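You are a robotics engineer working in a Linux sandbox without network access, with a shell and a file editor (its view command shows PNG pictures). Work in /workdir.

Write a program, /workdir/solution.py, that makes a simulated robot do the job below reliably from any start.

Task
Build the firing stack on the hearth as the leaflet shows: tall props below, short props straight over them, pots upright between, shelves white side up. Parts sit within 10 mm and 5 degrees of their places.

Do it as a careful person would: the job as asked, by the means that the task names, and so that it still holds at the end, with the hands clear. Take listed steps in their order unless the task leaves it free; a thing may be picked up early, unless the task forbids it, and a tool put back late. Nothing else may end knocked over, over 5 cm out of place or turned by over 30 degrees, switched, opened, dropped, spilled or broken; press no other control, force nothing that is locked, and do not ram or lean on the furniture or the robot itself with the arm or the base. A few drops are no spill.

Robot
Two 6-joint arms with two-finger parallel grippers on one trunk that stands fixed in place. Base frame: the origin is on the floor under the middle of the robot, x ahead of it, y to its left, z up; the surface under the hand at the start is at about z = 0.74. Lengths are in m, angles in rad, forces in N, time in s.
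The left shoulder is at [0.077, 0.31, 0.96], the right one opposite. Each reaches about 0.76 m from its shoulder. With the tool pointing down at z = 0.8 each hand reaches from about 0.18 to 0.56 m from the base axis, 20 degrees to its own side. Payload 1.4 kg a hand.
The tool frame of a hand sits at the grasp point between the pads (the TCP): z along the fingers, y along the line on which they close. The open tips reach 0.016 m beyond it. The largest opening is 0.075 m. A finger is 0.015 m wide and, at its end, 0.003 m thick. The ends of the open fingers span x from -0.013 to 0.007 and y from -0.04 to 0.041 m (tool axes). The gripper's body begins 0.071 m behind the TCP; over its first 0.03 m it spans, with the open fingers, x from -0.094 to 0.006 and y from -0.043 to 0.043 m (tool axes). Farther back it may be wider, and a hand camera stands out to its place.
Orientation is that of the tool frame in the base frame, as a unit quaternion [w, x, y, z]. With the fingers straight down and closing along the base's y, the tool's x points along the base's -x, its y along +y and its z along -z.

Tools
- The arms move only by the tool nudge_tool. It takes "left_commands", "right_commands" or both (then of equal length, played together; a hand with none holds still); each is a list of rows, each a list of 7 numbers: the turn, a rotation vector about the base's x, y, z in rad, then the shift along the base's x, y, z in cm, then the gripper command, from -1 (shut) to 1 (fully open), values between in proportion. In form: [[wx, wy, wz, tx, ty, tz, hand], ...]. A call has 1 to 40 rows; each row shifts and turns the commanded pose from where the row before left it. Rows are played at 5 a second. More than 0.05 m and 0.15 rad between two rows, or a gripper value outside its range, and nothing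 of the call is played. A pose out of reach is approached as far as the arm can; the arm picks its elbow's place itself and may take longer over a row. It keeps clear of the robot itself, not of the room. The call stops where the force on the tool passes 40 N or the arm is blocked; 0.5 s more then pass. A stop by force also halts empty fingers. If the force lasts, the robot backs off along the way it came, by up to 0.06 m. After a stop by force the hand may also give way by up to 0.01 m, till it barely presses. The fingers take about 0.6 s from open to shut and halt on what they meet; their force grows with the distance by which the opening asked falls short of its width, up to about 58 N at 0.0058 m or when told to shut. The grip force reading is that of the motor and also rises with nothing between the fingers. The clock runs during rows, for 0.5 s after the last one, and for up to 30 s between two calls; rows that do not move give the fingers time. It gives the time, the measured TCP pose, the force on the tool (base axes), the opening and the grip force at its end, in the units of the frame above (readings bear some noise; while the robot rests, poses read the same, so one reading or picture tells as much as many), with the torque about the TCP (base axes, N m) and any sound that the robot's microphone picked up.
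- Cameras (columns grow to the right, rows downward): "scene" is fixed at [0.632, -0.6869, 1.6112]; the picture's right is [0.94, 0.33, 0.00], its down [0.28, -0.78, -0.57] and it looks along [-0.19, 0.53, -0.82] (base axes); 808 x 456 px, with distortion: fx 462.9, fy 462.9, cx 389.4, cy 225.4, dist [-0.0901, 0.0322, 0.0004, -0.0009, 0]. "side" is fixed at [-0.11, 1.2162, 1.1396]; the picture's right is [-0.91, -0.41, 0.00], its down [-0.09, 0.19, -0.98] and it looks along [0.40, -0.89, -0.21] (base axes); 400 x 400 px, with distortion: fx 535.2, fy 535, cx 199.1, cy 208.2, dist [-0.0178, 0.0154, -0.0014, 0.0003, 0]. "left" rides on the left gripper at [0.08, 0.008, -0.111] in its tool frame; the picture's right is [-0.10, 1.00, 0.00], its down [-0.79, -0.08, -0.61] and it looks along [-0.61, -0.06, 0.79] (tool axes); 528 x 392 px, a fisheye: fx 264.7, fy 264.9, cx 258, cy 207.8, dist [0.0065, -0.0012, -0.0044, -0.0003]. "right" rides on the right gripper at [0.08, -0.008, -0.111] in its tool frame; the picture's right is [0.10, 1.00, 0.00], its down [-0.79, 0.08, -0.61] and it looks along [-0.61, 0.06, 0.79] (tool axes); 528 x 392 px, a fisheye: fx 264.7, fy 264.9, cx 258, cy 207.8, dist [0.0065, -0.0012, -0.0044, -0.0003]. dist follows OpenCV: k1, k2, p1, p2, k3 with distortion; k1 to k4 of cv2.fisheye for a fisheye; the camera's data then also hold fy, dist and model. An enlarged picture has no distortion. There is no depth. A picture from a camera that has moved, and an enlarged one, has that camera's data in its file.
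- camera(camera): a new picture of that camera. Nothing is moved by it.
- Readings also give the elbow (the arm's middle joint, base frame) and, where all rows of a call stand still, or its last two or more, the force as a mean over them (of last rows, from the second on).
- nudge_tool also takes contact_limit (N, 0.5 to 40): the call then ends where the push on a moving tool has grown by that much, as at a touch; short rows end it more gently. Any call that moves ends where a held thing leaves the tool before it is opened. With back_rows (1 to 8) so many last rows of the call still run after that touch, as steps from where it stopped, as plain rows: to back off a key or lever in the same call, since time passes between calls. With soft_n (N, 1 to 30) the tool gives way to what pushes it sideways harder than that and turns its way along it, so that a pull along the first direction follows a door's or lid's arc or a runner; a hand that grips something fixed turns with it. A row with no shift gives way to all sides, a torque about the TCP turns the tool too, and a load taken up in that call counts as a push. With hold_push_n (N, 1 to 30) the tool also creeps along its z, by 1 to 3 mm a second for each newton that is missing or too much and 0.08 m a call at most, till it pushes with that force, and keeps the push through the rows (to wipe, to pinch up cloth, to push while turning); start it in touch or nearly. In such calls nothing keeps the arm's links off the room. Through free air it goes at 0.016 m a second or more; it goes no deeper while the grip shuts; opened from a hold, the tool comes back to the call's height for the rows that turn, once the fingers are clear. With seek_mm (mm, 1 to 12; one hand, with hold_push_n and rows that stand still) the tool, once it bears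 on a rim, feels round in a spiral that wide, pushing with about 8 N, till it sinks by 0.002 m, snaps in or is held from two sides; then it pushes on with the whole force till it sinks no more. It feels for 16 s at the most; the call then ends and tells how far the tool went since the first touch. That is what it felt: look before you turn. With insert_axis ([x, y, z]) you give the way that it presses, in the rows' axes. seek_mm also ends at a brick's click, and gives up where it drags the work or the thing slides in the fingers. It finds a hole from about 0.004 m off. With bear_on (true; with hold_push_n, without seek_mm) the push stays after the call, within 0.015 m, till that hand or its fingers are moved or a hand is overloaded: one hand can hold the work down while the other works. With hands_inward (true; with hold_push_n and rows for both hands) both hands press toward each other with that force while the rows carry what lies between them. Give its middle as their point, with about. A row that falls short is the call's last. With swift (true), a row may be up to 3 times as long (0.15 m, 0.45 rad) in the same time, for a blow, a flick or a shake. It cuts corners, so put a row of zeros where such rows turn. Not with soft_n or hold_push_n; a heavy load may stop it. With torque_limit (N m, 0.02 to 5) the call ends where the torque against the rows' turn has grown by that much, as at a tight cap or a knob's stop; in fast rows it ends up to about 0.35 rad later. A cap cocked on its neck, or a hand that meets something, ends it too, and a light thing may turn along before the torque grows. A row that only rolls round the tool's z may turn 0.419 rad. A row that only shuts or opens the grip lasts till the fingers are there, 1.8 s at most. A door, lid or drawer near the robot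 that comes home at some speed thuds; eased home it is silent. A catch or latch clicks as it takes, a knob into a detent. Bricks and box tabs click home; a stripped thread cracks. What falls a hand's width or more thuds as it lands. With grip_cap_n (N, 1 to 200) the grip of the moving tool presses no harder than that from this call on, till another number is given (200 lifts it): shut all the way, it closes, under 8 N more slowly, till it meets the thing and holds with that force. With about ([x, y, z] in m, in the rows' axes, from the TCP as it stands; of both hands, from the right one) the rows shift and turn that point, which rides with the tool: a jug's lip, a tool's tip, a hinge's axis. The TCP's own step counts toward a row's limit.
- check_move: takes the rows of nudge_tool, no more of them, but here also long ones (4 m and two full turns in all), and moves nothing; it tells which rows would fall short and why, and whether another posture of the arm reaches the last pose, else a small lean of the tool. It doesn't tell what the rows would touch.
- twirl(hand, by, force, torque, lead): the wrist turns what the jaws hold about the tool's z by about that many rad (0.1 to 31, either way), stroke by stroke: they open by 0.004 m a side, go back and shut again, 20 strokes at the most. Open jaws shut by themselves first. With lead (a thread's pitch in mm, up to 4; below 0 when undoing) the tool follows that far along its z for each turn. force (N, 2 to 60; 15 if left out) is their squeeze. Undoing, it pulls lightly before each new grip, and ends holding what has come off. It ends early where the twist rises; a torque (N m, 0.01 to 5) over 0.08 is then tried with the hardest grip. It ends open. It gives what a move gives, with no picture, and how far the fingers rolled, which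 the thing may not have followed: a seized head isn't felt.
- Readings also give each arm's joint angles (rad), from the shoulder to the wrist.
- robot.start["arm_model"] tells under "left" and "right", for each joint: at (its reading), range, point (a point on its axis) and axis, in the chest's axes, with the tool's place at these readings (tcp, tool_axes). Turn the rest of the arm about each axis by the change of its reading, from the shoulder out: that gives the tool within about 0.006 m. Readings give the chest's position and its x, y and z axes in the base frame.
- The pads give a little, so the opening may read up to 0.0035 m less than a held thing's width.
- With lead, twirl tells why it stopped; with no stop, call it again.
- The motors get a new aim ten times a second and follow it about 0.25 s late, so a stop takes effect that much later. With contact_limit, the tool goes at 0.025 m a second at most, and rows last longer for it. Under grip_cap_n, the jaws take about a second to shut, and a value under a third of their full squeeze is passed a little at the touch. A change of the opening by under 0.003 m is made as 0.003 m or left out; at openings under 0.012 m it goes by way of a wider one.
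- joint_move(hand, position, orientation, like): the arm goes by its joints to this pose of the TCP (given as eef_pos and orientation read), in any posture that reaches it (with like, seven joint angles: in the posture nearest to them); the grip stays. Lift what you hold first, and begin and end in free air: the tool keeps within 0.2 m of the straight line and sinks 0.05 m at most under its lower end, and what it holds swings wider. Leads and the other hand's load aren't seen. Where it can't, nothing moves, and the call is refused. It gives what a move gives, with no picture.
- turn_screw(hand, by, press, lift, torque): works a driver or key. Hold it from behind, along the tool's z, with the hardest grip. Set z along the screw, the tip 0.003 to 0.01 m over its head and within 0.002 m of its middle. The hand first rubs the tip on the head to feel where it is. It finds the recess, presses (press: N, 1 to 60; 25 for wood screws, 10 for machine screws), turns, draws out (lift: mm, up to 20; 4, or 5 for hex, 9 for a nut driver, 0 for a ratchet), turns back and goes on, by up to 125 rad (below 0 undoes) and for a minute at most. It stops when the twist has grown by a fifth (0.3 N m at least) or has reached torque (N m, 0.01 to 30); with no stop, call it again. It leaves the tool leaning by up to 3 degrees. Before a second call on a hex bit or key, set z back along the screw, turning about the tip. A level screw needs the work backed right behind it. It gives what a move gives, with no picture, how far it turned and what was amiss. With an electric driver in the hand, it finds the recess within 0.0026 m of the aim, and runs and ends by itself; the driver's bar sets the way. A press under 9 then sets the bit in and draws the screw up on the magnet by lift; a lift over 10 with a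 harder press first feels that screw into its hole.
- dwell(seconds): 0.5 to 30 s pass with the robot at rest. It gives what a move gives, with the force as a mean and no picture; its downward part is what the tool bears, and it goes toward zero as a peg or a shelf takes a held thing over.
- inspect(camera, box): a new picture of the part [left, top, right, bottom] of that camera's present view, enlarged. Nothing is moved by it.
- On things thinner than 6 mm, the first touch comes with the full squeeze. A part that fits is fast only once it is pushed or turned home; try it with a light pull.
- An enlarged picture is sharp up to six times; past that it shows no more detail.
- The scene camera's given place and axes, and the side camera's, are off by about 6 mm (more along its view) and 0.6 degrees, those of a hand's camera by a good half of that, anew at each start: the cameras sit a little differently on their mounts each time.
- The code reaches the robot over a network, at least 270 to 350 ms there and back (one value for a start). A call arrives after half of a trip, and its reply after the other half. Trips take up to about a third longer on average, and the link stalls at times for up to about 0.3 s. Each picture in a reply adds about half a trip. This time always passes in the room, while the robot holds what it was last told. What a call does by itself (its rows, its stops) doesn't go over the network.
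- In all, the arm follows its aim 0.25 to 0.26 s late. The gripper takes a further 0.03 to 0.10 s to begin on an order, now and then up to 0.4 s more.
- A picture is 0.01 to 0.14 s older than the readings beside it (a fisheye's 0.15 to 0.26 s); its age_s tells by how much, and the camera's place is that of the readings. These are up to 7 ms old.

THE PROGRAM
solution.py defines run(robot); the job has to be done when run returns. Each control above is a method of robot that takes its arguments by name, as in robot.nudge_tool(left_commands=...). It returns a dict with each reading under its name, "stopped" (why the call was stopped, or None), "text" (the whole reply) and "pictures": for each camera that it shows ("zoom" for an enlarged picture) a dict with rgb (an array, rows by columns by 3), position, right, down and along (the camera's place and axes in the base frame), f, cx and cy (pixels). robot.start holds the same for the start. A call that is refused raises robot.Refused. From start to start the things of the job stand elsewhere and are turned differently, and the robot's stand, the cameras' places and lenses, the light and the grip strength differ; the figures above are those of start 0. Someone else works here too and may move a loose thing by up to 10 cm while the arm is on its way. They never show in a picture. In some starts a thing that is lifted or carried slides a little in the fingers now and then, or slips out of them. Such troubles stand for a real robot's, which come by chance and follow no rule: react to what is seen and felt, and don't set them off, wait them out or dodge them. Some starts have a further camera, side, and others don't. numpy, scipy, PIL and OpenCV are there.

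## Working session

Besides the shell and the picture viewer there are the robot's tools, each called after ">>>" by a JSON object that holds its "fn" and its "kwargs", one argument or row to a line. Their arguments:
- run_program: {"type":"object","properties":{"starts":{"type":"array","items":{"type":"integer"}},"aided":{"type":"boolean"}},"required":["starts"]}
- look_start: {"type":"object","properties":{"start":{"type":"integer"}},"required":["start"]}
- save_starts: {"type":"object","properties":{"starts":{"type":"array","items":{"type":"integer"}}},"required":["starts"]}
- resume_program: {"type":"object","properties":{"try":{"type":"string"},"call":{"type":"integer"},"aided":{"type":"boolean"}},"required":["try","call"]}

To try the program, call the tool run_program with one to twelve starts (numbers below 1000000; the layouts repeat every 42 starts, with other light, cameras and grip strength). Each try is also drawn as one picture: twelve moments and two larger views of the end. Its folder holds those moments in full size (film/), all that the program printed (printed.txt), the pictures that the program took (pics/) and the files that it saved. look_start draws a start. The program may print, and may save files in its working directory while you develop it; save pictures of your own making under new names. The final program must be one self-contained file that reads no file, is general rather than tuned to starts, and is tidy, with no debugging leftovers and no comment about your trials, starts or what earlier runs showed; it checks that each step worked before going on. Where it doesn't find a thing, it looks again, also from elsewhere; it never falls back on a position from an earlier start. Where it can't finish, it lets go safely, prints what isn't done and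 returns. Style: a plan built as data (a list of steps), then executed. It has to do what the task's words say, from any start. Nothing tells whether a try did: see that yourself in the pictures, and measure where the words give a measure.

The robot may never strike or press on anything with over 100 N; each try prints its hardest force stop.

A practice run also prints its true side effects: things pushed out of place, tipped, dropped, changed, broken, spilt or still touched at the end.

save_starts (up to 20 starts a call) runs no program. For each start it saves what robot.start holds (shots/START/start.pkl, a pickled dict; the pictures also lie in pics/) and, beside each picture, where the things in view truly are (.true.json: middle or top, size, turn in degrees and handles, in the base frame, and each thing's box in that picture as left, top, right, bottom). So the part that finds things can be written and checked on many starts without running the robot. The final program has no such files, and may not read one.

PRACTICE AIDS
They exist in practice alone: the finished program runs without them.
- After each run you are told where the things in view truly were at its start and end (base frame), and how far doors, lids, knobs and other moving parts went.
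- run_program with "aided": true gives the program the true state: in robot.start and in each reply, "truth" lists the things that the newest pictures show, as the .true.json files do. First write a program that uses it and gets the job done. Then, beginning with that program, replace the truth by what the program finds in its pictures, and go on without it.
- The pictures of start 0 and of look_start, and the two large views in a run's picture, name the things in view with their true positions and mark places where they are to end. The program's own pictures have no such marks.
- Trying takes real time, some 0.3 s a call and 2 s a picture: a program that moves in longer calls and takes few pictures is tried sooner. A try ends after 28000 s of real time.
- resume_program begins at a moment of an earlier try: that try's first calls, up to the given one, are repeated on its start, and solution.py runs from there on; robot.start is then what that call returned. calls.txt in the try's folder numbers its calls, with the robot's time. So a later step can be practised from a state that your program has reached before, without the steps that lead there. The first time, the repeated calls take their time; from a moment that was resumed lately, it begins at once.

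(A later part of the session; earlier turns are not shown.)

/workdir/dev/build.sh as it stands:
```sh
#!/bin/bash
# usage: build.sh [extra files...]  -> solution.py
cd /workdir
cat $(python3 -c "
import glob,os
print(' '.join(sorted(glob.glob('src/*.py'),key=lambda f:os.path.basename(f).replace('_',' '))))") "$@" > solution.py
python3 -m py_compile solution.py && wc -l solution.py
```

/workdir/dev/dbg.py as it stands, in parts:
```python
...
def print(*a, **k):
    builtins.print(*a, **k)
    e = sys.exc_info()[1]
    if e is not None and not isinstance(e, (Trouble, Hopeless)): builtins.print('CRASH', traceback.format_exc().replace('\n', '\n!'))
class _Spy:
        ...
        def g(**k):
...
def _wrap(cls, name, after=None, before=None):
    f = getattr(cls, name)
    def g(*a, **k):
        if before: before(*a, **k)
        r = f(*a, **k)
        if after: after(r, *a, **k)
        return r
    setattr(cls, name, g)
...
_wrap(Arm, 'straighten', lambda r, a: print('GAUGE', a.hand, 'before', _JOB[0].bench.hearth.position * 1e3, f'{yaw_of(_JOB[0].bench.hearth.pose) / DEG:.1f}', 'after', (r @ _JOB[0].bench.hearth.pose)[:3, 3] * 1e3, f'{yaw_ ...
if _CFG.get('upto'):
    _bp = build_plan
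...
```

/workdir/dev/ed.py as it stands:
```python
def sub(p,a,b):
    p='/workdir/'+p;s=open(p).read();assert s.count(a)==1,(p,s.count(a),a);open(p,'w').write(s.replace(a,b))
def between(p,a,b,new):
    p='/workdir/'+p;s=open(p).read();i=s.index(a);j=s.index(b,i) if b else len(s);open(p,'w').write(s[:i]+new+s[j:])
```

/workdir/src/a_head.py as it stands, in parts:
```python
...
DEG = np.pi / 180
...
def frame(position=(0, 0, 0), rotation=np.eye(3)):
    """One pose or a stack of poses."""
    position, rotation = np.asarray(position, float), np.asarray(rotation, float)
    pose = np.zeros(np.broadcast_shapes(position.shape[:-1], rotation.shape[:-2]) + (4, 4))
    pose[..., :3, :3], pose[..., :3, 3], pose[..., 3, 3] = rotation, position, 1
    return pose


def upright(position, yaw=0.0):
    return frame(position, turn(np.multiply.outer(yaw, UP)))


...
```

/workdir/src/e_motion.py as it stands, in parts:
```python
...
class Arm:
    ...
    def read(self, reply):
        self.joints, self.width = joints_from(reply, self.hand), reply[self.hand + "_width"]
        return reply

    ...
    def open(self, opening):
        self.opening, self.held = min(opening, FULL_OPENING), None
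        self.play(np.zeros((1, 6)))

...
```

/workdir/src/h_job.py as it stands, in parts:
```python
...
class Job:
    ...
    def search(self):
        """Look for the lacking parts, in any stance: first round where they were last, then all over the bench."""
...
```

```bash
cd /workdir; for f in runs/022*/; do echo $f; grep -h "GAUGE\|look\|SURVEY" $(find $f -name log.txt) | cut -c1-200; done
```

```text
runs/022_start11/
   look0 l [471 410] corr [-0.   0.2 -0.1 -0.  -0.  -0. ] 
   look1 l [516 439] corr [-1.2 -1.6 -0.1 -0.2 -0.1 -0.2] 
   look2 l [486 430] corr [-0.5  1.   0.7 -0.2 -0.2 -0. ] 
   look3 l [523 474] corr [-0.7 -0.3  0.4 -0.3  0.  -0.1] 
GAUGE left before [489.   60.4 740. ] 0.0 after [501.5  42.1 740. ] -0.5 offsets [-0.  -0.2 -0.1 -2.9 -2.4  1.9]
   look4 l [539 480] corr [ 1.   1.6 -0.1 -0.  -0.1  0.3] 
   look5 l [661 599] corr [-1.1 -1.5 -0.9 -0.1  0.3 -0.3] 
   look6 l [770 674] corr [-0.3 -2.1 -0.4  0.1 -0.1 -0.1] 
   look7 l [642 580] corr [ 0.2  0.1  1.9  0.  -0.1 -0.1] 
   look8 l [406 338] corr [ 0.1 -0.2  0.9  0.2  0.1  0.2] 
   look9 l [492 414] corr [-0.4 -0.3  1.   0.2  0.1  0. ] 
   look10 l [893 794] corr [ 0.6  0.4  0.6  0.  -0.1  0.1] 
   look11 r [1156 1000] corr [ 18.4 -14.2  -2.6  -3.1   1.6  -1.7] 
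   look12 r [709 607] corr [ 3.4  1.6  1.9  0.8 -0.1  0.5] 
   look13 r [861 750] corr [-1.   0.3 -7.2  0.1  0.3  0. ] 
   look14 r [309 269] corr [ 1.5  2.9 -1.1  0.2  0.1 -0.1] 
   look15 r [357 284] corr [ 1.1 -0.3 -2.3 -0.   0.1 -0.1] 
   look16 r [499 407] corr [ 2.   0.1  0.4 -0.1 -0.   0.1] 
   look17 r [502 415] corr [ 1.  -0.9  0.2  0.  -0.  -0.1] 
SURVEY lacking [] hearth [501.5  42.1 740. ] -0.5 leaflet [(array([212.4, -49.5,   0. ]), -5)] mounts [ 2.1 -0.   3.4] [-5.2  2.5  9. ]
runs/022_start25/
   look0 l [481 445] corr [-0.  -0.1 -0.1  0.  -0.   0. ] 
   look1 l [498 439] corr [-2.6 -2.4  1.7 -0.2  0.2 -0.2] 
   look2 l [514 456] corr [ 0.5 -2.1  0.8 -0.3 -0.2 -0. ] 
   look3 l [523 463] corr [-1.4 -1.2 -0.5  0.2  0.  -0.1] 
GAUGE left before [479.5  81.2 740. ] -0.0 after [492. 101. 740.] 0.0 offsets [-0.3 -0.4 -0.1 -0.5 -0.3 -0.8]
   look4 l [538 493] corr [ 0.3  1.7 -0.3  0.  -0.1  0.2] 
   look5 l [578 513] corr [-0.8 -0.   0.6 -0.4 -0.  -0.3] 
   look6 l [818 748] corr [ 0.5 -0.4  1.8  0.   0.2 -0.2] 
   look7 l [395 363] corr [-0.7 -0.5 -0.5  0.   0.1  0. ] 
   look8 l [396 333] corr [-1.   0.8 -1.3 -0.3  0.1  0. ] 
   look9 l [510 436] corr [ 0.8  0.3  1.5  0.3 -0.  -0. ] 
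   look10 l [738 643] corr [-0.4  0.8  0.8 -0.1  0.1  0.3] 
   look11 r [1222 1074] corr [ 0.9 12.7  3.   2.4 -2.9 -2.6] 
   look12 r [856 732] corr [-0.5  2.6  0.4  0.2  0.   0.4] 
   look13 r [798 695] corr [-4.1  0.2 -3.5  0.   0.2  0.2] 
   look14 r [596 532] corr [ 1.5  0.  -1.6  0.2  0.1  0. ] 
   look15 r [363 301] corr [ 0.9 -0.3  0.7 -0.2 -0.2 -0.2] 
   look16 r [507 423] corr [ 0.1 -1.1  0.7 -0.  -0.1 -0.1] 
   look17 r [569 475] corr [ 0.4  0.2  0.   0.1  0.1 -0. ] 
SURVEY lacking [] hearth [492. 101. 740.] 0.0 leaflet [(array([248.3, -33.6,   0. ]), 9)] mounts [1.1 3.6 2.5] [-0.2  1.4  7.8]
runs/022_start3/
   look0 l [487 444] corr [ 0.1  0.1 -0.  -0.   0.  -0. ] 
   look1 l [478 427] corr [ 5.8  1.1 -0.4  0.6  0.1  0.2] 
   look2 l [523 466] corr [-0.6  1.2 -0.5  0.  -0.  -0.2] 
   look3 l [500 445] corr [ 0.7  0.1 -0.1 -0.1 -0.1 -0. ] 
GAUGE left before [445.5 -51.3 740. ] 0.1 after [442. -53. 740.] -1.4 offsets [ 0.3 -0.2  0.1 -0.3 -0.6 -5.1]
   look4 l [550 482] corr [ 1.7  1.8 -0.2  0.1 -0.2  0.2] 
   look5 l [903 789] corr [-0.8 -6.3  0.  -0.2  0.3 -0.4] 
   look6 l [690 590] corr [ 0.2 -0.6  1.3 -0.1  0.   0.1] 
   look7 l [628 545] corr [-1.5  1.7 -0.3 -0.2  0.  -0. ] 
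   look8 l [431 366] corr [-0.6  0.3 -0.3  0.  -0.   0.1] 
   look9 l [468 372] corr [ 0.6 -0.4  1.6  0.2 -0.1 -0.2] 
   look10 l [720 646] corr [ 0.9  0.5  0.8 -0.1  0.   0.2] 
   look11 r [1229 1050] corr [ 1.3 -2.6 -1.1  0.9 -0.2 -1.8] 
   look12 r [665 583] corr [-2.5 -0.3  1.6  0.3 -0.1  0.2] 
   look13 r [848 740] corr [-2.   2.8 -1.2  0.4 -0.   0.2] 
   look14 r [383 314] corr [-0.6 -0.2  0.1  0.4 -0.   0.1] 
   look15 r [390 288] corr [-0.2 -0.5 -1.3  0.2 -0.1 -0. ] 
   look16 r [435 347] corr [-0.7  0.7  0.6 -0.1 -0.2 -0.2] 
   look17 r [790 679] corr [-0.1 -1.2 -0.5 -0.  -0.  -0. ] 
SURVEY lacking [] hearth [442. -53. 740.] -1.4 leaflet [(array([205.3,  72.3,   0. ]), -6)] mounts [-0.1 -2.1  1.2] [ 0.6 -1.5  3.6]
runs/022_start36/
   look0 l [245 219] corr [-1.4  2.1 -0.5 -0.4 -0.3 -0.2] 
   look1 l [527 496] corr [-0.9 -1.6  1.6  0.3  0.1 -0.2] 
   look2 l [532 494] corr [-0.7 -1.   0.6 -0.  -0.2  0.1] 
   look3 l [503 455] corr [-2.2 -1.6  0.3 -0.3  0.1  0. ] 
GAUGE left before [582.7  52.5 740. ] 0.1 after [597.2  50.7 740. ] 0.7 offsets [-0.1 -0.2 -0.1 -1.1 -0.1  0. ]
   look4 l [549 513] corr [ 0.8  1.8  0.1  0.  -0.1  0.2] 
   look5 l [674 572] corr [-0.9 -2.1 -0.4  0.   0.4 -0.2] 
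   look6 l [791 713] corr [-0.7 -2.  -1.5 -0.2  0.1 -0.1] 
   look7 l [410 353] corr [-0.5  0.7 -0.4  0.1  0.2  0.1] 
   look8 l [349 291] corr [-0.2 -0.9 -1.1 -0.2  0.1  0. ] 
   look9 l [500 417] corr [-0.3 -1.3  0.7  0.1  0.2 -0. ] 
   look10 l [946 848] corr [ 0.5  1.3  1.  -0.1 -0.   0.3] 
   look11 r [1361 1190] corr [13.2 -9.2 -5.4  0.4  3.  -1.4] 
   look12 r [750 661] corr [-0.8  4.2  2.2  0.3 -0.4  0.4] 
   look13 r [724 664] corr [-1.   2.8 -1.7  0.5 -0.  -0.1] 
   look14 r [359 310] corr [ 3.4  2.9  1.2  0.4 -0.2  0.2] 
   look15 r [293 242] corr [ 0.   0.6 -1.7  0.1  0.2 -0.1] 
   look16 r [428 336] corr [ 1.8  0.9 -0.   0.1  0.1 -0.1] 
   look17 r [470 396] corr [ 1.3 -0.8  0.2  0.   0.1 -0.2] 
SURVEY lacking [] hearth [597.2  50.7 740. ] 0.7 leaflet [(array([190.3,  65. ,   0. ]), 1)] mounts [-3.  -0.3  6.3] [-2.6  0.1  5.9]
```

```bash
cd /workdir; cat > /tmp/e1.py <<'EOF'
import sys; sys.path.insert(0,'dev')
from ed import *
sub('dev/dbg.py',"upto=2","upto=0, twist=14")
sub('dev/dbg.py',"if _CFG.get('upto'):","""def _twist(r, b, v, a):
    if r and _CFG.get('twist'):
        M = upright(b.hearth.position + (0.01, 0.02, 0), _CFG['twist'] * DEG) @ frame(-b.hearth.position); b.hearth.pose = M @ b.hearth.pose; v.pose = M @ v.pose
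_wrap(Bench, 'find_hearth', _twist)
if _CFG.get('upto'):""")
EOF
python3 /tmp/e1.py; dev/build.sh dev/dbg.py
```

```text
2038 solution.py
```

>>> {"fn": "run_program", "kwargs": {
  "starts": [29,30,31,32,25],
  "aided": true
}}

```text
start 29: the program ran to its end; ended at 1053 s after 589 calls; force stops 0; side effects: none; picture: runs/023_start29/film.png
truly, at the start (base frame, m): tall kiln prop middle [0.364, 0.014, 0.777], turned -97.0 degrees; raw blue beaker middle [0.362, -0.286, 0.77], turned -69.0 degrees; tall kiln prop middle [0.35, 0.187, 0.777], turned -114.0 degrees; raw blue beaker middle [0.314, -0.455, 0.77], turned 88.0 degrees; tall kiln prop middle [0.346, 0.311, 0.777], turned 164.0 degrees; raw blue beaker middle [0.415, -0.425, 0.77], turned 143.0 degrees; kiln shelf middle [0.518, 0.166, 0.759], turned -67.0 degrees; short kiln prop middle [0.375, 0.063, 0.762], turned 154.0 degrees; raw pink bowl middle [0.442, 0.424, 0.756], turned 146.0 degrees; short kiln prop middle [0.338, -0.051, 0.762], turned -103.0 degrees; raw pink bowl middle [0.612, 0.007, 0.756], turned -4.0 degrees; short kiln prop middle [0.4, -0.144, 0.762], turned -99.0 degrees; raw pink bowl middle [0.498, -0.407, 0.756], turned -177.0 degrees; kiln shelf middle [0.509, -0.279, 0.759], turned -90.0 degrees; raw green vase middle [0.646, -0.252, 0.771], turned 22.0 degrees; cone pack middle [0.708, 0.349, 0.765], turned -8.0 degrees
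truly, at the end (base frame, m): tall kiln prop middle [0.463, -0.098, 0.817], turned -77.0 degrees; raw blue beaker middle [0.516, -0.096, 0.81], turned -38.0 degrees; tall kiln prop middle [0.544, -0.051, 0.817], turned -143.0 degrees; raw blue beaker middle [0.436, -0.049, 0.81], turned -141.0 degrees; tall kiln prop middle [0.462, -0.004, 0.817], turned 125.0 degrees; raw blue beaker middle [0.517, -0.003, 0.81], turned 154.0 degrees; kiln shelf middle [0.49, -0.049, 0.915], turned -75.0 degrees; short kiln prop middle [0.462, -0.003, 0.887], turned 155.0 degrees; raw pink bowl middle [0.519, -0.005, 0.881], turned 107.0 degrees; short kiln prop middle [0.464, -0.098, 0.887], turned -163.0 degrees; raw pink bowl middle [0.435, -0.049, 0.881], turned 54.0 degrees; short kiln prop middle [0.542, -0.051, 0.887], turned -119.0 degrees; raw pink bowl middle [0.519, -0.094, 0.881], turned -126.0 degrees; kiln shelf middle [0.49, -0.049, 0.86], turned -68.0 degrees; raw green vase middle [0.489, -0.103, 0.951], turned 43.0 degrees; cone pack middle [0.491, 0.001, 0.945], turned 0.0 degrees
END calls 589 pics 160 filled 16 cpu 92

start 30: the program ran to its end; ended at 1153 s after 605 calls; force stops 0; side effects: none; picture: runs/023_start30/film.png
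truly, at the start (base frame, m): tall kiln prop middle [0.253, -0.016, 0.777], turned 83.0 degrees; raw blue beaker middle [0.245, -0.288, 0.77], turned -82.0 degrees; tall kiln prop middle [0.24, 0.152, 0.777], turned -84.0 degrees; raw blue beaker middle [0.236, -0.485, 0.77], turned -15.0 degrees; tall kiln prop middle [0.35, 0.286, 0.777], turned -179.0 degrees; raw blue beaker middle [0.537, -0.51, 0.77], turned -162.0 degrees; kiln shelf middle [0.436, 0.135, 0.759], turned -100.0 degrees; short kiln prop middle [0.26, 0.085, 0.762], turned -159.0 degrees; raw pink bowl middle [0.592, 0.392, 0.756], turned -157.0 degrees; short kiln prop middle [0.258, -0.112, 0.762], turned 79.0 degrees; raw pink bowl middle [0.282, 0.222, 0.756], turned -45.0 degrees; short kiln prop middle [0.283, -0.175, 0.762], turned -113.0 degrees; raw pink bowl middle [0.403, -0.519, 0.756], turned -11.0 degrees; kiln shelf middle [0.411, -0.262, 0.759], turned -81.0 degrees; raw green vase middle [0.517, -0.408, 0.771], turned -58.0 degrees; cone pack middle [0.406, 0.318, 0.765], turned -54.0 degrees
truly, at the end (base frame, m): tall kiln prop middle [0.363, -0.097, 0.817], turned 111.0 degrees; raw blue beaker middle [0.336, -0.049, 0.81], turned 19.0 degrees; tall kiln prop middle [0.444, -0.051, 0.817], turned -134.0 degrees; raw blue beaker middle [0.416, -0.096, 0.81], turned 96.0 degrees; tall kiln prop middle [0.363, -0.004, 0.817], turned 108.0 degrees; raw blue beaker middle [0.417, -0.004, 0.81], turned -161.0 degrees; kiln shelf middle [0.388, -0.05, 0.915], turned -100.0 degrees; short kiln prop middle [0.363, -0.098, 0.887], turned 172.0 degrees; raw pink bowl middle [0.42, -0.005, 0.881], turned 163.0 degrees; short kiln prop middle [0.361, 0.0, 0.887], turned 89.0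 degrees; raw pink bowl middle [0.336, -0.051, 0.881], turned -85.0 degrees; short kiln prop middle [0.442, -0.051, 0.887], turned -132.0 degrees; raw pink bowl middle [0.421, -0.094, 0.881], turned 60.0 degrees; kiln shelf middle [0.39, -0.049, 0.86], turned -50.0 degrees; raw green vase middle [0.391, -0.104, 0.951], turned -14.0 degrees; cone pack middle [0.39, 0.004, 0.945], turned 0.0 degrees
END calls 605 pics 173 filled 16 cpu 168

start 31: the program ran to its end; ended at 978 s after 540 calls; force stops 0; side effects: none; picture: runs/023_start31/film.png
truly, at the start (base frame, m): tall kiln prop middle [0.345, 0.16, 0.777], turned 38.0 degrees; raw blue beaker middle [0.338, -0.136, 0.77], turned -162.0 degrees; tall kiln prop middle [0.401, 0.234, 0.777], turned -88.0 degrees; raw blue beaker middle [0.584, -0.275, 0.77], turned -167.0 degrees; tall kiln prop middle [0.344, 0.408, 0.777], turned -127.0 degrees; raw blue beaker middle [0.606, -0.353, 0.77], turned 79.0 degrees; kiln shelf middle [0.562, 0.358, 0.759], turned -97.0 degrees; short kiln prop middle [0.358, 0.28, 0.762], turned -158.0 degrees; raw pink bowl middle [0.381, 0.523, 0.756], turned 95.0 degrees; short kiln prop middle [0.39, 0.011, 0.762], turned 16.0 degrees; raw pink bowl middle [0.548, 0.545, 0.756], turned -161.0 degrees; short kiln prop middle [0.347, -0.046, 0.762], turned -77.0 degrees; raw pink bowl middle [0.321, -0.335, 0.756], turned -93.0 degrees; kiln shelf middle [0.541, -0.107, 0.759], turned -117.0 degrees; raw green vase middle [0.529, -0.37, 0.771], turned 135.0 degrees; cone pack middle [0.32, 0.481, 0.765], turned 115.0 degrees
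truly, at the end (base frame, m): tall kiln prop middle [0.544, 0.101, 0.817], turned 37.0 degrees; raw blue beaker middle [0.517, 0.146, 0.81], turned -133.0 degrees; tall kiln prop middle [0.462, 0.147, 0.817], turned -89.0 degrees; raw blue beaker middle [0.518, 0.054, 0.81], turned -157.0 degrees; tall kiln prop middle [0.462, 0.053, 0.817], turned -178.0 degrees; raw blue beaker middle [0.438, 0.1, 0.81], turned 69.0 degrees; kiln shelf middle [0.49, 0.099, 0.86], turned -128.0 degrees; short kiln prop middle [0.462, 0.146, 0.887], turned -169.0 degrees; raw pink bowl middle [0.435, 0.099, 0.881], turned -25.0 degrees; short kiln prop middle [0.464, 0.054, 0.887], turned 16.0 degrees; raw pink bowl middle [0.518, 0.146, 0.881], turned 159.0 degrees; short kiln prop middle [0.543, 0.101, 0.887], turned -47.0 degrees; raw pink bowl middle [0.519, 0.054, 0.881], turned -33.0 degrees; kiln shelf middle [0.49, 0.1, 0.915], turned -98.0 degrees; raw green vase middle [0.491, 0.046, 0.951], turned -176.0 degrees; cone pack middle [0.49, 0.154, 0.945], turned 0.0 degrees
END calls 540 pics 152 filled 16 cpu 87

start 32: the program ran to its end; ended at 2494 s after 422 calls; force stops 0; side effects: setting tall0 on the floor; picture: runs/023_start32/film.png
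truly, at the start (base frame, m): tall kiln prop middle [0.335, 0.087, 0.777], turned 12.0 degrees; raw blue beaker middle [0.485, -0.288, 0.77], turned 157.0 degrees; tall kiln prop middle [0.413, 0.152, 0.777], turned 65.0 degrees; raw blue beaker middle [0.341, -0.388, 0.77], turned 36.0 degrees; tall kiln prop middle [0.359, 0.364, 0.777], turned 80.0 degrees; raw blue beaker middle [0.419, -0.408, 0.77], turned 35.0 degrees; kiln shelf middle [0.502, 0.283, 0.759], turned -94.0 degrees; short kiln prop middle [0.352, 0.212, 0.762], turned -85.0 degrees; raw pink bowl middle [0.343, 0.488, 0.756], turned 119.0 degrees; short kiln prop middle [0.338, 0.005, 0.762], turned -84.0 degrees; raw pink bowl middle [0.429, 0.431, 0.756], turned 66.0 degrees; short kiln prop middle [0.385, -0.149, 0.762], turned -73.0 degrees; raw pink bowl middle [0.578, -0.344, 0.756], turned 77.0 degrees; kiln shelf middle [0.547, -0.132, 0.759], turned -61.0 degrees; raw green vase middle [0.649, -0.291, 0.771], turned -83.0 degrees; cone pack middle [0.576, 0.453, 0.765], turned -16.0 degrees
truly, at the end (base frame, m): tall kiln prop middle [0.256, -0.482, 0.013], turned 174.0 degrees; raw blue beaker middle [0.485, -0.288, 0.77], turned 157.0 degrees; tall kiln prop middle [0.544, 0.05, 0.817], turned 87.0 degrees; raw blue beaker middle [0.341, -0.388, 0.77], turned 36.0 degrees; tall kiln prop middle [0.462, 0.096, 0.817], turned 41.0 degrees; raw blue beaker middle [0.419, -0.408, 0.77], turned 35.0 degrees; kiln shelf middle [0.502, 0.283, 0.759], turned -94.0 degrees; short kiln prop middle [0.352, 0.212, 0.762], turned -85.0 degrees; raw pink bowl middle [0.343, 0.488, 0.756], turned 119.0 degrees; short kiln prop middle [0.338, 0.005, 0.762], turned -84.0 degrees; raw pink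 bowl middle [0.429, 0.431, 0.756], turned 66.0 degrees; short kiln prop middle [0.385, -0.149, 0.762], turned -73.0 degrees; raw pink bowl middle [0.578, -0.344, 0.756], turned 77.0 degrees; kiln shelf middle [0.547, -0.132, 0.759], turned -61.0 degrees; raw green vase middle [0.649, -0.291, 0.771], turned -83.0 degrees; cone pack middle [0.576, 0.453, 0.765], turned -16.0 degrees
END calls 422 pics 184 filled 2 cpu 1870

start 25: the program ran to its end; ended at 996 s after 557 calls; force stops 0; side effects: none; picture: runs/023_start25/film.png
truly, at the start (base frame, m): tall kiln prop middle [0.34, 0.121, 0.777], turned 124.0 degrees; raw blue beaker middle [0.365, -0.226, 0.77], turned 98.0 degrees; tall kiln prop middle [0.367, 0.334, 0.777], turned 38.0 degrees; raw blue beaker middle [0.489, -0.404, 0.77], turned 107.0 degrees; tall kiln prop middle [0.396, 0.428, 0.777], turned -65.0 degrees; raw blue beaker middle [0.45, -0.264, 0.77], turned -177.0 degrees; kiln shelf middle [0.524, 0.296, 0.759], turned -87.0 degrees; short kiln prop middle [0.384, 0.23, 0.762], turned -133.0 degrees; raw pink bowl middle [0.416, 0.556, 0.756], turned 71.0 degrees; short kiln prop middle [0.396, -0.014, 0.762], turned 164.0 degrees; raw pink bowl middle [0.666, 0.454, 0.756], turned 119.0 degrees; short kiln prop middle [0.331, 0.064, 0.762], turned -95.0 degrees; raw pink bowl middle [0.526, -0.224, 0.756], turned 33.0 degrees; kiln shelf middle [0.579, -0.071, 0.759], turned -81.0 degrees; raw green vase middle [0.337, -0.312, 0.771], turned -121.0 degrees; cone pack middle [0.544, 0.489, 0.765], turned 21.0 degrees
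truly, at the end (base frame, m): tall kiln prop middle [0.544, 0.101, 0.817], turned 146.0 degrees; raw blue beaker middle [0.519, 0.148, 0.81], turned 150.0 degrees; tall kiln prop middle [0.462, 0.053, 0.817], turned -1.0 degrees; raw blue beaker middle [0.437, 0.099, 0.81], turned 107.0 degrees; tall kiln prop middle [0.463, 0.146, 0.817], turned -104.0 degrees; kiln shelf middle [0.488, 0.101, 0.86], turned -106.0 degrees; short kiln prop middle [0.543, 0.099, 0.887], turned -142.0 degrees; raw pink bowl middle [0.434, 0.098, 0.881], turned -57.0 degrees; short kiln prop middle [0.463, 0.147, 0.887], turned 174.0 degrees; raw pink bowl middle [0.518, 0.146, 0.881], turned 81.0 degrees; short kiln prop middle [0.464, 0.054, 0.887], turned -64.0 degrees; raw pink bowl middle [0.518, 0.055, 0.881], turned 35.0 degrees; kiln shelf middle [0.491, 0.1, 0.915], turned -70.0 degrees; raw green vase middle [0.491, 0.047, 0.951], turned -59.0 degrees; cone pack middle [0.49, 0.155, 0.945], turned 0.0 degrees
END calls 557 pics 152 filled 16 cpu 82
```

```bash
cd /workdir; grep -h GAUGE $(find runs/023* -name log.txt); python3 dev/sum.py 023 | grep -v "FOUND cpu [0-9]*$\|SEARCH" | uniq -c | cut -c6-200
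```

```text
GAUGE left before [500.9 134.8 740. ] 23.9 after [493.  100.3 740. ] 1.1 offsets [-0.1 -0.4 -0.1 -0.7 -0.3  0.2]
GAUGE left before [500.5 -26.1 740. ] 14.1 after [500.9 -46.8 740. ] 1.0 offsets [ 0.1 -0.1 -0.  -1.9  0.8 -4. ]
GAUGE left before [399.4 -19.2 740. ] 14.0 after [411.8 -49.4 740. ] 0.6 offsets [ 0.5 -0.4 -0.3 -4.3 -0.5 -2.8]
GAUGE left before [500.6 125.2 740. ] 14.0 after [491.8  91.5 740. ] -0.5 offsets [ 0.  -0.3 -0.  -1.3 -3.3  0.1]
GAUGE left before [490.5  49.6 740. ] 13.9 after [489.3  54.3 740. ] 1.4 offsets [-0.  -0.2 -0.   1.2  1.1 -2. ]
 1 == 023_start25
 1   > GAUGE left before [500.9 134.8 740. ] 23.9 after [493.  100.3 740. ] 1.1 offsets [-0.1 -0.4 -0.1 -0.7 -0.3  0.2]
 1    END calls 557 pics 152 filled 16 cpu 82 worst 2.8
 1 == 023_start29
 1   > GAUGE left before [500.5 -26.1 740. ] 14.1 after [500.9 -46.8 740. ] 1.0 offsets [ 0.1 -0.1 -0.  -1.9  0.8 -4. ]
 1    TAKE bowl right pitch 37/37 tilt 0/0 cost 3.0 -> bench [ 350.9 -196.8  740. ]
 1      DONE bowl off [ 7.2  1.8  0.   0.  -0.   0. ]
 1    END calls 589 pics 160 filled 16 cpu 92 worst 7.4
 1 == 023_start30
 1   > GAUGE left before [399.4 -19.2 740. ] 14.0 after [411.8 -49.4 740. ] 0.6 offsets [ 0.5 -0.4 -0.3 -4.3 -0.5 -2.8]
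 1   > set a tall prop at 120 degrees, 0 mm over the hearth: the tall prop is not in the left hand
 1   > FOUND cpu 50 ('tall prop', [372.0, 288.0, 777.0], 'err[ 1.  -1.3  0.5] tilt 0.0/0', '')
 1   > FORGET beaker [ 269.9 -288.6  770. ] err[0.5 0.4 0. ] tilt 0.0/0
 1   > set a beaker at 180 degrees, 0 mm over the hearth: the fingers were held up on their way round the beaker
 1   > FOUND cpu 75 ('beaker', [270.0, -289.0, 770.0], 'err[0.4 0.4 0. ] tilt 0.0/0', '')
 1      DONE bowl off [ 3.  -2.5  0.  -0.  -0.   0. ]
 1      DONE bowl off [ 4.2  2.8  0.  -0.  -0.   0. ]
 1   > set a vase at 270 degrees, 140 mm over the hearth: the vase is not in the right hand
 1   > FOUND cpu 164 ('vase', [546.0, -407.0, 768.0], 'err[-0.6  0.3 -2.6] tilt 2.9/0', '')
 1    TAKE vase right pitch 18/20 tilt 3/0 cost 0.4 at [ 544.9 -407.8  737.4] cpu 164
 1    END calls 605 pics 173 filled 16 cpu 168 worst 5.0
 1 == 023_start31
 1   > GAUGE left before [500.6 125.2 740. ] 14.0 after [491.8  91.5 740. ] -0.5 offsets [ 0.  -0.3 -0.  -1.3 -3.3  0.1]
 1    END calls 540 pics 152 filled 16 cpu 87 worst 2.7
 1 == 023_start32
 1   > GAUGE left before [490.5  49.6 740. ] 13.9 after [489.3  54.3 740. ] 1.4 offsets [-0.  -0.2 -0.   1.2  1.1 -2. ]
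 1   > set a tall prop at 120 degrees, 0 mm over the hearth: the tall prop is not in the left hand
 1   > set a tall prop at 240 degrees, 0 mm over the hearth: no further tall prop was found
 1   > Not done:
 1    END calls 422 pics 184 filled 2 cpu 1870 worst 0.6
```

```bash
cd /workdir; f=$(find runs/023_start32 -name log.txt); n=$(grep -n "is not in the left hand" $f | head -1 | cut -d: -f1); sed -n "$((n-24)),$((n+6))p" $f | cut -c1-230; echo; f=$(find runs/023_start30 -name log.txt); for n in $(grep -n "is not in the .* hand" $f | cut -d: -f1); do sed -n "$((n-8)),$((n+1))p" $f | cut -c1-230; echo; done
```

```text
   #68 t162 l glide n6 cmd [ 0.  -0.  60.1] did [ 1.  -0.5 54.4] at [538.6  58.1 883.3] lag [-0.7  0.2  5.8] F [ 0.6 -0.7 -0.8] w37.1 g0.0 
   look23 l [857 718] corr [ 0.1  0.4 -0.8 -0.   0.1  0.1] 
   confirm tall prop [97 86] rel [53.9  1.6 40. ] err[-0.   0.3  0.5] tilt 0.0/0
DONE tall prop off [-0.1  0.3 -0.   0.  -0.  -0. ]
TAKE tall prop left pitch 20/20 tilt 0/0 cost 0.2 at [334.1  86.6 740. ] cpu 38
   #70 t166 l follow n11 cmd [-209.5   33.1  -31.1] did [-205.8   29.8  -25.2] at [332.8  88.2 857.6] lag [-1.9  1.1  2.4] F [ 0.9 -1.   0.2] w37.1 g0.0 
   #71 t168 l open n2 cmd [0. 0. 0.] did [-0.6  0.4 -0.5] at [332.2  88.6 857. ] lag [ 0.6 -0.4  0.5] F [ 1.1 -0.5  0.6] w37.1 g0.1 
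   look24 l [994 827] corr [ 0.7 -1.1  0.3 -0.2  0.1  0. ] 
   confirm tall prop [111  95] rel [-155.3   33.     0. ] err[ 0.6 -0.2  0.5] tilt 0.0/0
   #73 t170 l settle n2 cmd [-1.4  1.9  0. ] did [-1.8  1.3  0.5] at [330.8  88.9 857.8] lag [1.  0.2 0. ] F [ 2.2 -1.4 -0.2] w37.1 g0.0 
   #74 t172 l glide n4 cmd [ -0.    1.1 -17.8] did [  0.8   0.5 -14.4] at [331.6  89.4 843.4] lag [ 0.2  0.8 -3.3] F [ 0.3 -0.2  0.9] w37.1 g0.0 
   look25 l [968 801] corr [-0.1 -0.2  0.2 -0.   0.  -0.1] 
   confirm tall prop [111  89] rel [-155.3   33.     0. ] err[ 0.6 -0.2  0.5] tilt 0.0/0
   #76 t174 l lower n5 cmd [ -0.8   1.  -12.1] did [ -1.    1.2 -12.5] at [330.5  90.4 831. ] lag [ 0.4  0.4 -2.9] F [-0.1  0.5  0.4] w37.1 g0.0 
   #77 t176 l lower n5 cmd [  0.2  -0.3 -12.1] did [  1.    0.1 -12. ] at [331.5  90.5 819. ] lag [-0.3  0.  -2.9] F [-0.7 -0.4  0.9] w37.1 g0.0 
   #78 t178 l lower n5 cmd [ -0.9  -0.4 -12.1] did [ -0.9  -0.2 -11.9] at [330.7  90.3 807.1] lag [-0.2 -0.2 -3. ] F [ 0.4  0.4 -0.5] w37.1 g0.1 
   #79 t180 l lower n4 cmd [ 0.1 -0.3 -8.6] did [ 1.1 -1.5 -8. ] at [331.7  88.8 799.1] lag [-1.2  1.  -3.6] F [-0.2  0.2  0.1] w37.1 g0.0 
   #80 t181 l lower n3 cmd [-0.9  1.3 -4.6] did [-1.7  1.2 -5.1] at [330.  90. 794.] lag [-0.3  1.  -3.1] F [-1.1 -0.2  0.3] w37.1 g0.0 
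   #81 t182 l lower n2 cmd [ 0.9 -0.  -2. ] did [ 0.9 -0.1 -2.5] at [330.9  89.9 791.5] lag [-0.4  1.1 -2.6] F [-0.2 -0.2  0. ] w37.1 g0.1 
   look26 l [644 524] corr [-0.2  0.4 -0.2 -0.   0.  -0. ] 
   #83 t184 l settle n2 cmd [ 0.  -0.1 -1. ] did [ 0.  -0.1 -1. ] at [330.7  90.  790.3] lag [-0.4  1.1 -2.6] F [-0.3  0.   0.1] w37.1 g0.1 
   #84 t187 l shut n4 cmd [0. 0. 0.] did [-0.1  0.1 -0.9] at [330.6  90.2 789.4] lag [-1.6  2.1 -2.8] F [ 0.2 -0.3  0.4] w24.1 g23.4 
PUT [461.2 100.4 780. ]
   #85 t189 l follow n15 cmd [131.4   9.2 104.5] did [ 1.3 -1.  99.9] at [331.9  89.2 889.3] lag [125.5  13.3   0.4] F [ 2.5 -0.8 -0.4] w0.0 g23.9 stopped in row 7 (left hand): the held thing left the tool; the commanded pose is n
set a tall prop at 120 degrees, 0 mm over the hearth: the tall prop is not in the left hand
SEARCH ['tall prop'] cpu 39
   #86 t194 l follow n16 cmd [ -9.4 -12.4  16.7] did [ -6.3 -16.6  20.2] at [325.6  72.6 909.5] lag [ 0.3 -0.6 -0.4] F [ 0.1  0.4 -0.1] w38.2 g0.1  heard: thud
   look27 l [818 704] corr [-1.   0.3 -1.1  0.1  0.3  0.3] 
   #88 t199 l follow n17 cmd [-11.5  16.8   1. ] did [-14.2  19.1  -2.4] at [310.4  92.1 906.4] lag [0.1 1.8 1.5] F [ 0.7 -0.7 -0.5] w38.2 g0.0 
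   look28 l [876 747] corr [-0.2 -1.2  0.3 -0.1 -0.1 -0.4] 
   #90 t203 l follow n13 cmd [ 24.4 -13.3   2.5] did [ 22.9 -11.8   5.4] at [333.   79.2 912. ] lag [-0.4 -0.9 -2.3] F [ 0.7 -1.3 -0.3] w38.2 g0.0 

   #86 t186 l lower n3 cmd [-1.7  0.6 -3.5] did [-2.  -0.8 -2.9] at [364.1 283.1 794.3] lag [-1.2  1.4 -0.3] F [-1.6 -0.2  0.5] w38.1 g0.1 
   #87 t187 l lower n2 cmd [ 0.3  1.3 -2. ] did [-1.4  0.8 -2.9] at [362.8 283.8 791.4] lag [0.4 2.  0.5] F [-0.3 -0.2  0.4] w38.1 g0.0 
   look26 l [606 436] corr [-0.2 -0.6  0.4  0.  -0.3  0. ] 
   #89 t189 l settle n2 cmd [ 1.3  0.8 -1.5] did [ 3.7  0.8 -1. ] at [366.5 284.2 790.8] lag [-2.   2.   0.1] F [-0.3 -0.2  0.7] w38.1 g0.0 
   #90 t190 l settle n2 cmd [-1.7  0.2 -0.5] did [-2.1  0.1 -0.9] at [364.4 284.3 789.9] lag [-1.5  2.   0.3] F [-0.6  0.1 -0.8] w38.1 g0.1 
   #91 t192 l shut n4 cmd [0. 0. 0.] did [-0.6  0.1 -0.6] at [363.8 284.3 789.3] lag [-2.1  2.   0.1] F [-1.2 -0.7  0.2] w24.1 g24.7 
PUT [384.3  -3.  780. ]
   #92 t194 l follow n24 cmd [  22.8 -273.1  101. ] did [ 0.8  0.7 89.3] at [364.6 285.  878.6] lag [  16.6 -284.5   11.1] F [ 1.4 -0.5 -0.4] w4.4 g0.1 stopped in row 6 (left hand): the held thing left the tool; the commanded pose
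set a tall prop at 120 degrees, 0 mm over the hearth: the tall prop is not in the left hand
SEARCH ['tall prop'] cpu 38

   #551 t1006 r lower n4 cmd [-1.3 -0.5 -7.3] did [-0.4 -0.2 -6.9] at [ 537.9 -402.4  771.6] lag [-3.2 -0.8 -0.4] F [1.3 0.4 0.4] w58.5 g0.0 
   #552 t1008 r lower n3 cmd [-0.8 -0.3 -3.8] did [-1.5  0.3 -4.5] at [ 536.4 -402.1  767.1] lag [-2.6 -1.5  0.2] F [-0.5 -0.3  0.5] w58.5 g0.0 
   #553 t1009 r lower n2 cmd [ 0.7 -0.7 -2. ] did [-0.4 -0.4 -1.7] at [ 536.  -402.5  765.4] lag [-1.6 -1.7 -0.1] F [-0.1 -0.5  0.2] w58.5 g0.1 
   look126 r [157  72] corr [ 0.7  0.1  1.2 -0.  -0.2  0. ] 
   #555 t1011 r settle n2 cmd [ 0.3 -0.3 -1.9] did [ 1.  -0.2 -3.2] at [ 537.7 -402.7  763.2] lag [-2.3 -1.8  1.2] F [ 1.4 -0.8  0.9] w58.5 g0.1 
   #556 t1014 r shut n4 cmd [0. 0. 0.] did [-0.4  0.1 -1.3] at [ 537.2 -402.6  761.9] lag [-3.7 -1.5  0.8] F [ 0.3 -0.2  0.1] w43.7 g13.5 
PUT [ 412.4 -103.4  920. ]
   #557 t1017 r follow n29 cmd [-123.3  302.3  208.5] did [ 3.4  7.9 97.9] at [ 540.6 -394.7  859.8] lag [-131.8  289.2  111.9] F [-3.5  0.4 -0.5] w20.4 g0.0 stopped in row 8 (right hand): the held thing left the tool; the command
set a vase at 270 degrees, 140 mm over the hearth: the vase is not in the right hand
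SEARCH ['vase'] cpu 109
```

```bash
cd /workdir; for f in $(find runs/0{0,1,2}* -name log.txt | sort); do if ! grep -q "FORCED" $f; then n=$(grep -c "^TAKE" $f); m=$(grep -c "is not in the .* hand" $f); s=$(grep "load slid" $f | python3 -c "
import sys,re
c=0
for l in sys.stdin:
    v=[float(x) for x in re.search(r'slid \[(.*?)\]',l)[1].split()]
    c+= max(map(abs,v[:3]))>3.5 or max(map(abs,v[3:]))>5
print(c)"); echo "$(echo $f | cut -d/ -f2) takes $n out $m slid $s $(grep "is not in the .* hand" $f | sed 's/.*: the //; s/ is not in.*//' | tr '\n' ',')"; fi; done | awk '$3>0' | column -c 200
```

```text
bash: column: command not found
```

```bash
cd /workdir; cat > dev/slips.py <<'EOF'
import glob,re
tot=out=0
for f in sorted(glob.glob('runs/*/**/log.txt',recursive=True)):
    L=open(f).read().split('\n')
    forced=any('FORCED' in l for l in L)
    n=sum(l.startswith('TAKE') for l in L); tot+=n
    cur=''
    for i,l in enumerate(L):
        if l.startswith('TAKE'): cur=l; k=sum(x.startswith('TAKE') for x in L[:i+1])
        if 'left the tool' in l and 'FORCED' not in L[i-1] and l.startswith('   #'):
            out+=1
            m=re.search(r'did \[(.*?)\]',l); w=re.search(r' (w[\d.]+ g[\d.]+)',l)
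            sh=[x for x in L[i-4:i] if ' shut ' in x]
            print(f.split('/')[1],'OUT ',k,cur[5:45],'did',m[1],w[1],re.search(r'row \d+',l)[0],re.search(r' (w[\d.]+ g[\d.]+)',sh[0])[1] if sh else '')
        if l.startswith('   load slid'):
            v=[float(x) for x in re.search(r'slid \[(.*?)\]',l)[1].split()]
            if max(map(abs,v[:3]))>4 or max(map(abs,v[3:]))>6: print(f.split('/')[1],'slid',k,cur[5:45],v)
print(tot,out)
EOF
python3 dev/slips.py | cut -c1-170
```

```text
017_start17 slid 19 short prop right pitch 50/-38 tilt 92/0  [0.1, 0.1, 0.5, 6.5, -2.9, 0.0]
019_start20 OUT  7 beaker right pitch 52/52 tilt 0/0 cost 2 did -54.5  99.3  78.2 w14.5 g0.2 row 12 w43.2 g9.4
020_start20 slid 7 beaker left pitch 20/20 tilt 0/0 cost 0. [0.6, -0.0, -4.8, -0.2, -0.4, 0.0]
023_start30 OUT  2 tall prop left pitch 20/20 tilt 0/0 cost did  0.8  0.7 89.3 w4.4 g0.1 row 6 w24.1 g24.7
023_start30 OUT  18 vase right pitch 20/20 tilt 0/0 cost 0.3 did  3.4  7.9 97.9 w20.4 g0.0 row 8 w43.7 g13.5
023_start32 OUT  2 tall prop left pitch 20/20 tilt 0/0 cost did  1.3 -1.  99.9 w0.0 g23.9 row 7 w24.1 g23.4
401 4
```

```bash
cd /workdir; f=$(find runs/023_start30 -name log.txt); n=$(grep -n "held up on their way round" $f | head -1 | cut -d: -f1); sed -n "$((n-22)),$((n+40))p" $f | cut -c1-210; grep -n "SURVEY" $f
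```

```text
   #212 t414 r lower n3 cmd [-0.2 -0.7 -3.9] did [-1.4 -0.8 -4.9] at [433.9 -99.  835.3] lag [ 0.7 -1.6 -2.4] F [ 0.4 -0.3  0.1] w42.9 g13.7 
   #213 t415 r lower n2 cmd [ 1.3  0.1 -2. ] did [ 1.  -0.6 -1.7] at [434.9 -99.6 833.6] lag [ 0.9 -0.8 -2.7] F [ 0.   0.3 -0.3] w42.9 g13.5 
   #214 t416 r relax n2 cmd [-2.3  0.   1.2] did [-0.8  1.3 -0. ] at [434.2 -98.3 833.6] lag [-0.6 -2.2 -1.5] F [ 0.4  0.4 -0.3] w42.5 g13.1 
   #215 t418 r open n2 cmd [0. 0. 0.] did [ 0.2 -0.3 -0. ] at [434.3 -98.5 833.6] lag [ 0.6 -1.1  0. ] F [ 0.2 -1.  -0.2] w55.9 g0.1 
   #216 t420 r glide n6 cmd [ 0.1  0.1 60.3] did [-1.3 -0.7 54. ] at [433.  -99.3 887.6] lag [ 1.9 -0.3  6. ] F [ 0.  -1.  -0.6] w55.9 g0.0 
   look53 r [1297 1154] corr [0.1 0.6 0.5 0.1 0.  0. ] 
   confirm beaker [143 139] rel [ 26.9 -45.8  40. ] err[ 0.4 -0.1  0. ] tilt 0.0/0
DONE beaker off [-0.6  0.6  0.  -0.  -0.   0. ]
TAKE beaker right pitch 10/10 tilt 0/0 cost 0.5 at [ 269.9 -289.   740. ] cpu 63
   #218 t424 r follow n13 cmd [-171.6 -185.5   30.9] did [-164.4 -188.8   33. ] at [ 268.7 -287.6  920.9] lag [-2.5 -1.4  1.6] F [2.3 0.1 0.1] w55.9 g0.1 
   #219 t425 r open n2 cmd [0. 0. 0.] did [-0.2  0.1  0.1] at [ 268.5 -287.4  921. ] lag [ 0.2 -0.1 -0.1] F [ 1.4 -0.2  0.6] w58.8 g0.0 
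   look54 r [1028  908] corr [-0.   0.4  0.2  0.1  0.1  0.4] 
   confirm beaker [104 103] rel [-141.9 -239.1    0. ] err[0.5 0.4 0. ] tilt 0.0/0
   #221 t427 r settle n2 cmd [-1.7 -1.3  0. ] did [-3.  -2.  -0.6] at [ 265.2 -288.9  920.5] lag [1.6 0.5 0.5] F [0.4 0.  1. ] w58.8 g0.1 
   #222 t429 r glide n14 cmd [  0.7   0.1 -96.4] did [ -0.4   0.6 -35.1] at [ 264.8 -288.3  885.4] lag [  3.2   0.3 -60.1] F [ 0.1 -0.1  0.2] w58.8 g0.1 
   look55 r [984 857] corr [ 0.4 -0.6  0.2  0.1 -0.  -0. ] 
   confirm beaker [118 114] rel [-141.8 -239.1    0. ] err[0.7 0.4 0. ] tilt 0.0/0
   #224 t431 r lower n5 cmd [  1.2  -0.1 -12.1] did [ 0.2 -0.3 -2.5] at [ 265.3 -288.9  883.1] lag [ 1.   0.3 -9.5] F [0.4 0.5 0.5] w58.8 g0.0 
   #225 t432 r lower n3 cmd [ 1.   0.2 -4.1] did [-0.   0.4  0. ] at [ 265.3 -288.5  883.1] lag [ 1.1 -0.1 -4. ] F [ 0.1 -0.7  0.1] w58.8 g0.0 
   look56 r [980 857] corr [ 0.2 -0.3 -0.1  0.   0.1  0. ] 
   #227 t434 r relax n2 cmd [-1.   0.1  4.1] did [-2.7 -0.5  0.2] at [ 262.6 -289.2  883.2] lag [ 2.7  0.5 -0.2] F [ 0.1 -0.3  0. ] w58.8 g0.0 
FORGET beaker [ 269.9 -288.6  770. ] err[0.5 0.4 0. ] tilt 0.0/0
set a beaker at 180 degrees, 0 mm over the hearth: the fingers were held up on their way round the beaker
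SEARCH ['beaker'] cpu 63
   #228 t438 r follow n16 cmd [-17.9  46.4  21.5] did [-12.9  48.2  24.9] at [ 249.8 -241.   908.1] lag [-0.3 -0.1 -2.8] F [ 0.6 -1.  -0.2] w58.8 g0.2 
   look57 r [494 407] corr [ 1.1 -1.   0.3 -0.2 -0.1 -0.1] 
   #230 t442 r follow n13 cmd [ 13.4 -34.4   5.8] did [  9.3 -36.9   1.8] at [ 259.8 -278.8  910.1] lag [2.3 1.3 2.6] F [-0.9  0.1  0.4] w58.8 g0.0 
   look58 r [981 860] corr [-0.3  0.6  0.1  0.   0.   0.3] 
   #232 t448 r follow n18 cmd [ -1.3 -14.6   1.2] did [  0.2 -14.    3.8] at [ 259.8 -292.3  913.9] lag [-2.7 -0.6 -1.2] F [ 0.7 -0.6  0.1] w58.8 g0.1 
   look59 r [575 484] corr [-0.2 -0.6 -0.3 -0.   0.2 -0.3] 
FOUND cpu 75 ('beaker', [270.0, -289.0, 770.0], 'err[0.4 0.4 0. ] tilt 0.0/0', '')
FOUND cpu 75
FOUND cpu 75
TAKE beaker right pitch 10/10 tilt 0/0 cost 0.5 at [ 269.8 -288.6  740. ] cpu 75
   #234 t465 r follow n21 cmd [  5.8   5.2 -50.3] did [  6.5   4.9 -50.1] at [ 266.  -287.9  863.7] lag [ 0.4  0.6 -1.1] F [-0.8 -0.4  0.3] w58.8 g0.0 
   #235 t466 r open n2 cmd [0. 0. 0.] did [0. 0. 0.] at [ 266.  -287.9  863.7] lag [0. 0. 0.] F [-0.3  0.7  1.2] w58.8 g0.0 
   look60 r [1045  918] corr [ 0.4  0.5  0.3  0.1 -0.1  0.3] 
   confirm beaker [128 127] rel [-141.9 -239.3    0. ] err[0.5 0.3 0. ] tilt 0.0/0
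   #237 t469 r glide n7 cmd [ -0.2  -0.2 -39.3] did [ -0.9   0.  -38.2] at [ 265.4 -287.4  825.7] lag [ 1.  -0.1 -0.7] F [0.5 0.6 0.4] w58.8 g0.0 
   look61 r [931 788] corr [-0.  -0.7 -0.1  0.  -0.  -0.2] 
   confirm beaker [153 147] rel [-141.9 -239.3    0. ] err[0.5 0.3 0. ] tilt 0.0/0
   #239 t471 r lower n5 cmd [  0.9   0.3 -12.2] did [  1.7   1.  -11.3] at [ 267.1 -286.8  814.3] lag [ 0.3 -0.8 -1.4] F [ 0.  -0.8  0.9] w58.8 g0.1 
   #240 t473 r lower n5 cmd [ -0.8  -0.7 -11. ] did [  0.5  -0.2 -10.9] at [ 267.6 -287.   803.5] lag [-1.  -1.3 -1.4] F [ 0.4 -0.3  1.7] w58.8 g0.1 
   #241 t474 r lower n3 cmd [-1.3 -0.5 -5.5] did [-1.7 -0.8 -6.4] at [ 265.9 -287.7  797. ] lag [-0.5 -1.  -0.4] F [-0.9 -0.4  1.3] w58.8 g0.1 
   #242 t476 r lower n2 cmd [ 0.6  0.3 -2.2] did [-0.4 -0.3 -1.9] at [ 265.5 -288.   795.2] lag [ 0.5 -0.5 -0.7] F [ 0.2 -0.6  0.2] w58.8 g0.0 
   #243 t477 r lower n2 cmd [ 0.9  0.5 -2. ] did [ 0.5  0.  -2.3] at [ 266.1 -288.   792.8] lag [ 0.9  0.  -0.4] F [-0.6 -0.1  0.9] w58.8 g0.0 
   look62 r [780 641] corr [ 0.3 -0.2 -0.1  0.   0.   0. ] 
   #245 t480 r shut n4 cmd [0. 0. 0.] did [-0.3  0.3 -0.8] at [ 265.8 -287.8  792. ] lag [ 0.5 -0.4 -0. ] F [ 0.3 -0.3  0. ] w42.9 g11.8 
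PUT [357.8 -50.  780. ]
   #246 t488 r follow n34 cmd [ 93.1 231.2 139.5] did [ 90.8 232.7 140.4] at [356.6 -55.1 932.4] lag [ 0.5  1.  -0.4] F [-1.1 -1.3 -1.2] w42.9 g11.8 
   look63 r [911 826] corr [-1.1  0.7 -0.8 -0.2  0.1 -0.1] 
   load slid [-0.5  0.9  0.5  0.3  0.2  0. ] err[0.2 0.3 1.1] tilt 0.1/0
   #249 t493 r glide n13 cmd [  1.9   0.1 -88.6] did [  3.    2.9 -86.3] at [358.6 -51.6 845.4] lag [-1.1 -3.  -1.9] F [0.3 0.4 0. ] w42.9 g11.1 
   look64 r [925 756] corr [-0.9  0.3 -0.3 -0.1  0.1  0.1] LOW ('tall prop', (122, 45))
   load slid [-0.1 -0.  -0.1 -0.   0.1 -0. ] err[ 0.3 -0.6  0.6] tilt 0.1/0
   #252 t496 r settle n2 cmd [-0.4 -2.7 -1.3] did [-1.8 -3.4 -4.3] at [356.  -54.8 840.9] lag [ 0.3 -2.3  1.1] F [ 0.6  0.2 -0.4] w42.9 g11.7 
   #253 t498 r settle n2 cmd [1.1 0.  2.1] did [ 0.3 -0.7  0. ] at [356.4 -55.5 840.9] lag [ 1.1 -1.5  3.2] F [ 0.3 -0.4 -0.4] w42.9 g11.1 
   #254 t499 r settle n2 cmd [0.9 0.6 2.1] did [0.7 1.5 2. ] at [357.1 -54.  843. ] lag [ 1.2 -2.5  3.3] F [ 0.1 -0.4  0. ] w42.9 g11.9 
   #255 t500 r lower n3 cmd [ 0.4 -0.7 -5.7] did [ 0.2 -0.7 -4.9] at [357.3 -54.7 838.1] lag [ 1.2 -2.4  2.5] F [ 0.4  0.2 -0.6] w42.9 g11.7 
   #256 t502 r lower n3 cmd [ 0.1 -0.  -3.3] did [ 0.4 -0.7 -0.6] at [357.7 -55.4 837.5] lag [ 1.  -1.7 -0.2] F [-0.3  0.   0.1] w42.9 g11.4 
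   #257 t503 r lower n2 cmd [-0.3  0.7 -3. ] did [ 0.4  0.4 -2.4] at [358.1 -55.  835.1] lag [ 0.3 -1.4 -0.7] F [-0.6 -0.6 -0.2] w42.9 g11.4 
   #258 t504 r lower n2 cmd [-0.7  0.3 -2. ] did [-1.1  1.  -2.5] at [357.  -54.  832.6] lag [ 0.7 -2.  -0.2] F [-0.6 -1.   0. ] w42.9 g11.2 
   #259 t505 r relax n2 cmd [-1.4  1.4 -0.8] did [ 0.6  0.6 -0.2] at [357.6 -53.4 832.3] lag [-1.2 -1.2 -0.9] F [-0.5 -0.7  0.2] w42.9 g11.8 
47:SURVEY lacking [] hearth [411.8 -49.4 740. ] 0.6 leaflet [(array([222.6, -97.7,   0. ]), 3)] mounts [ 1.2  1.2 -0.6] [ 1.3 -1.4  2.9]
```

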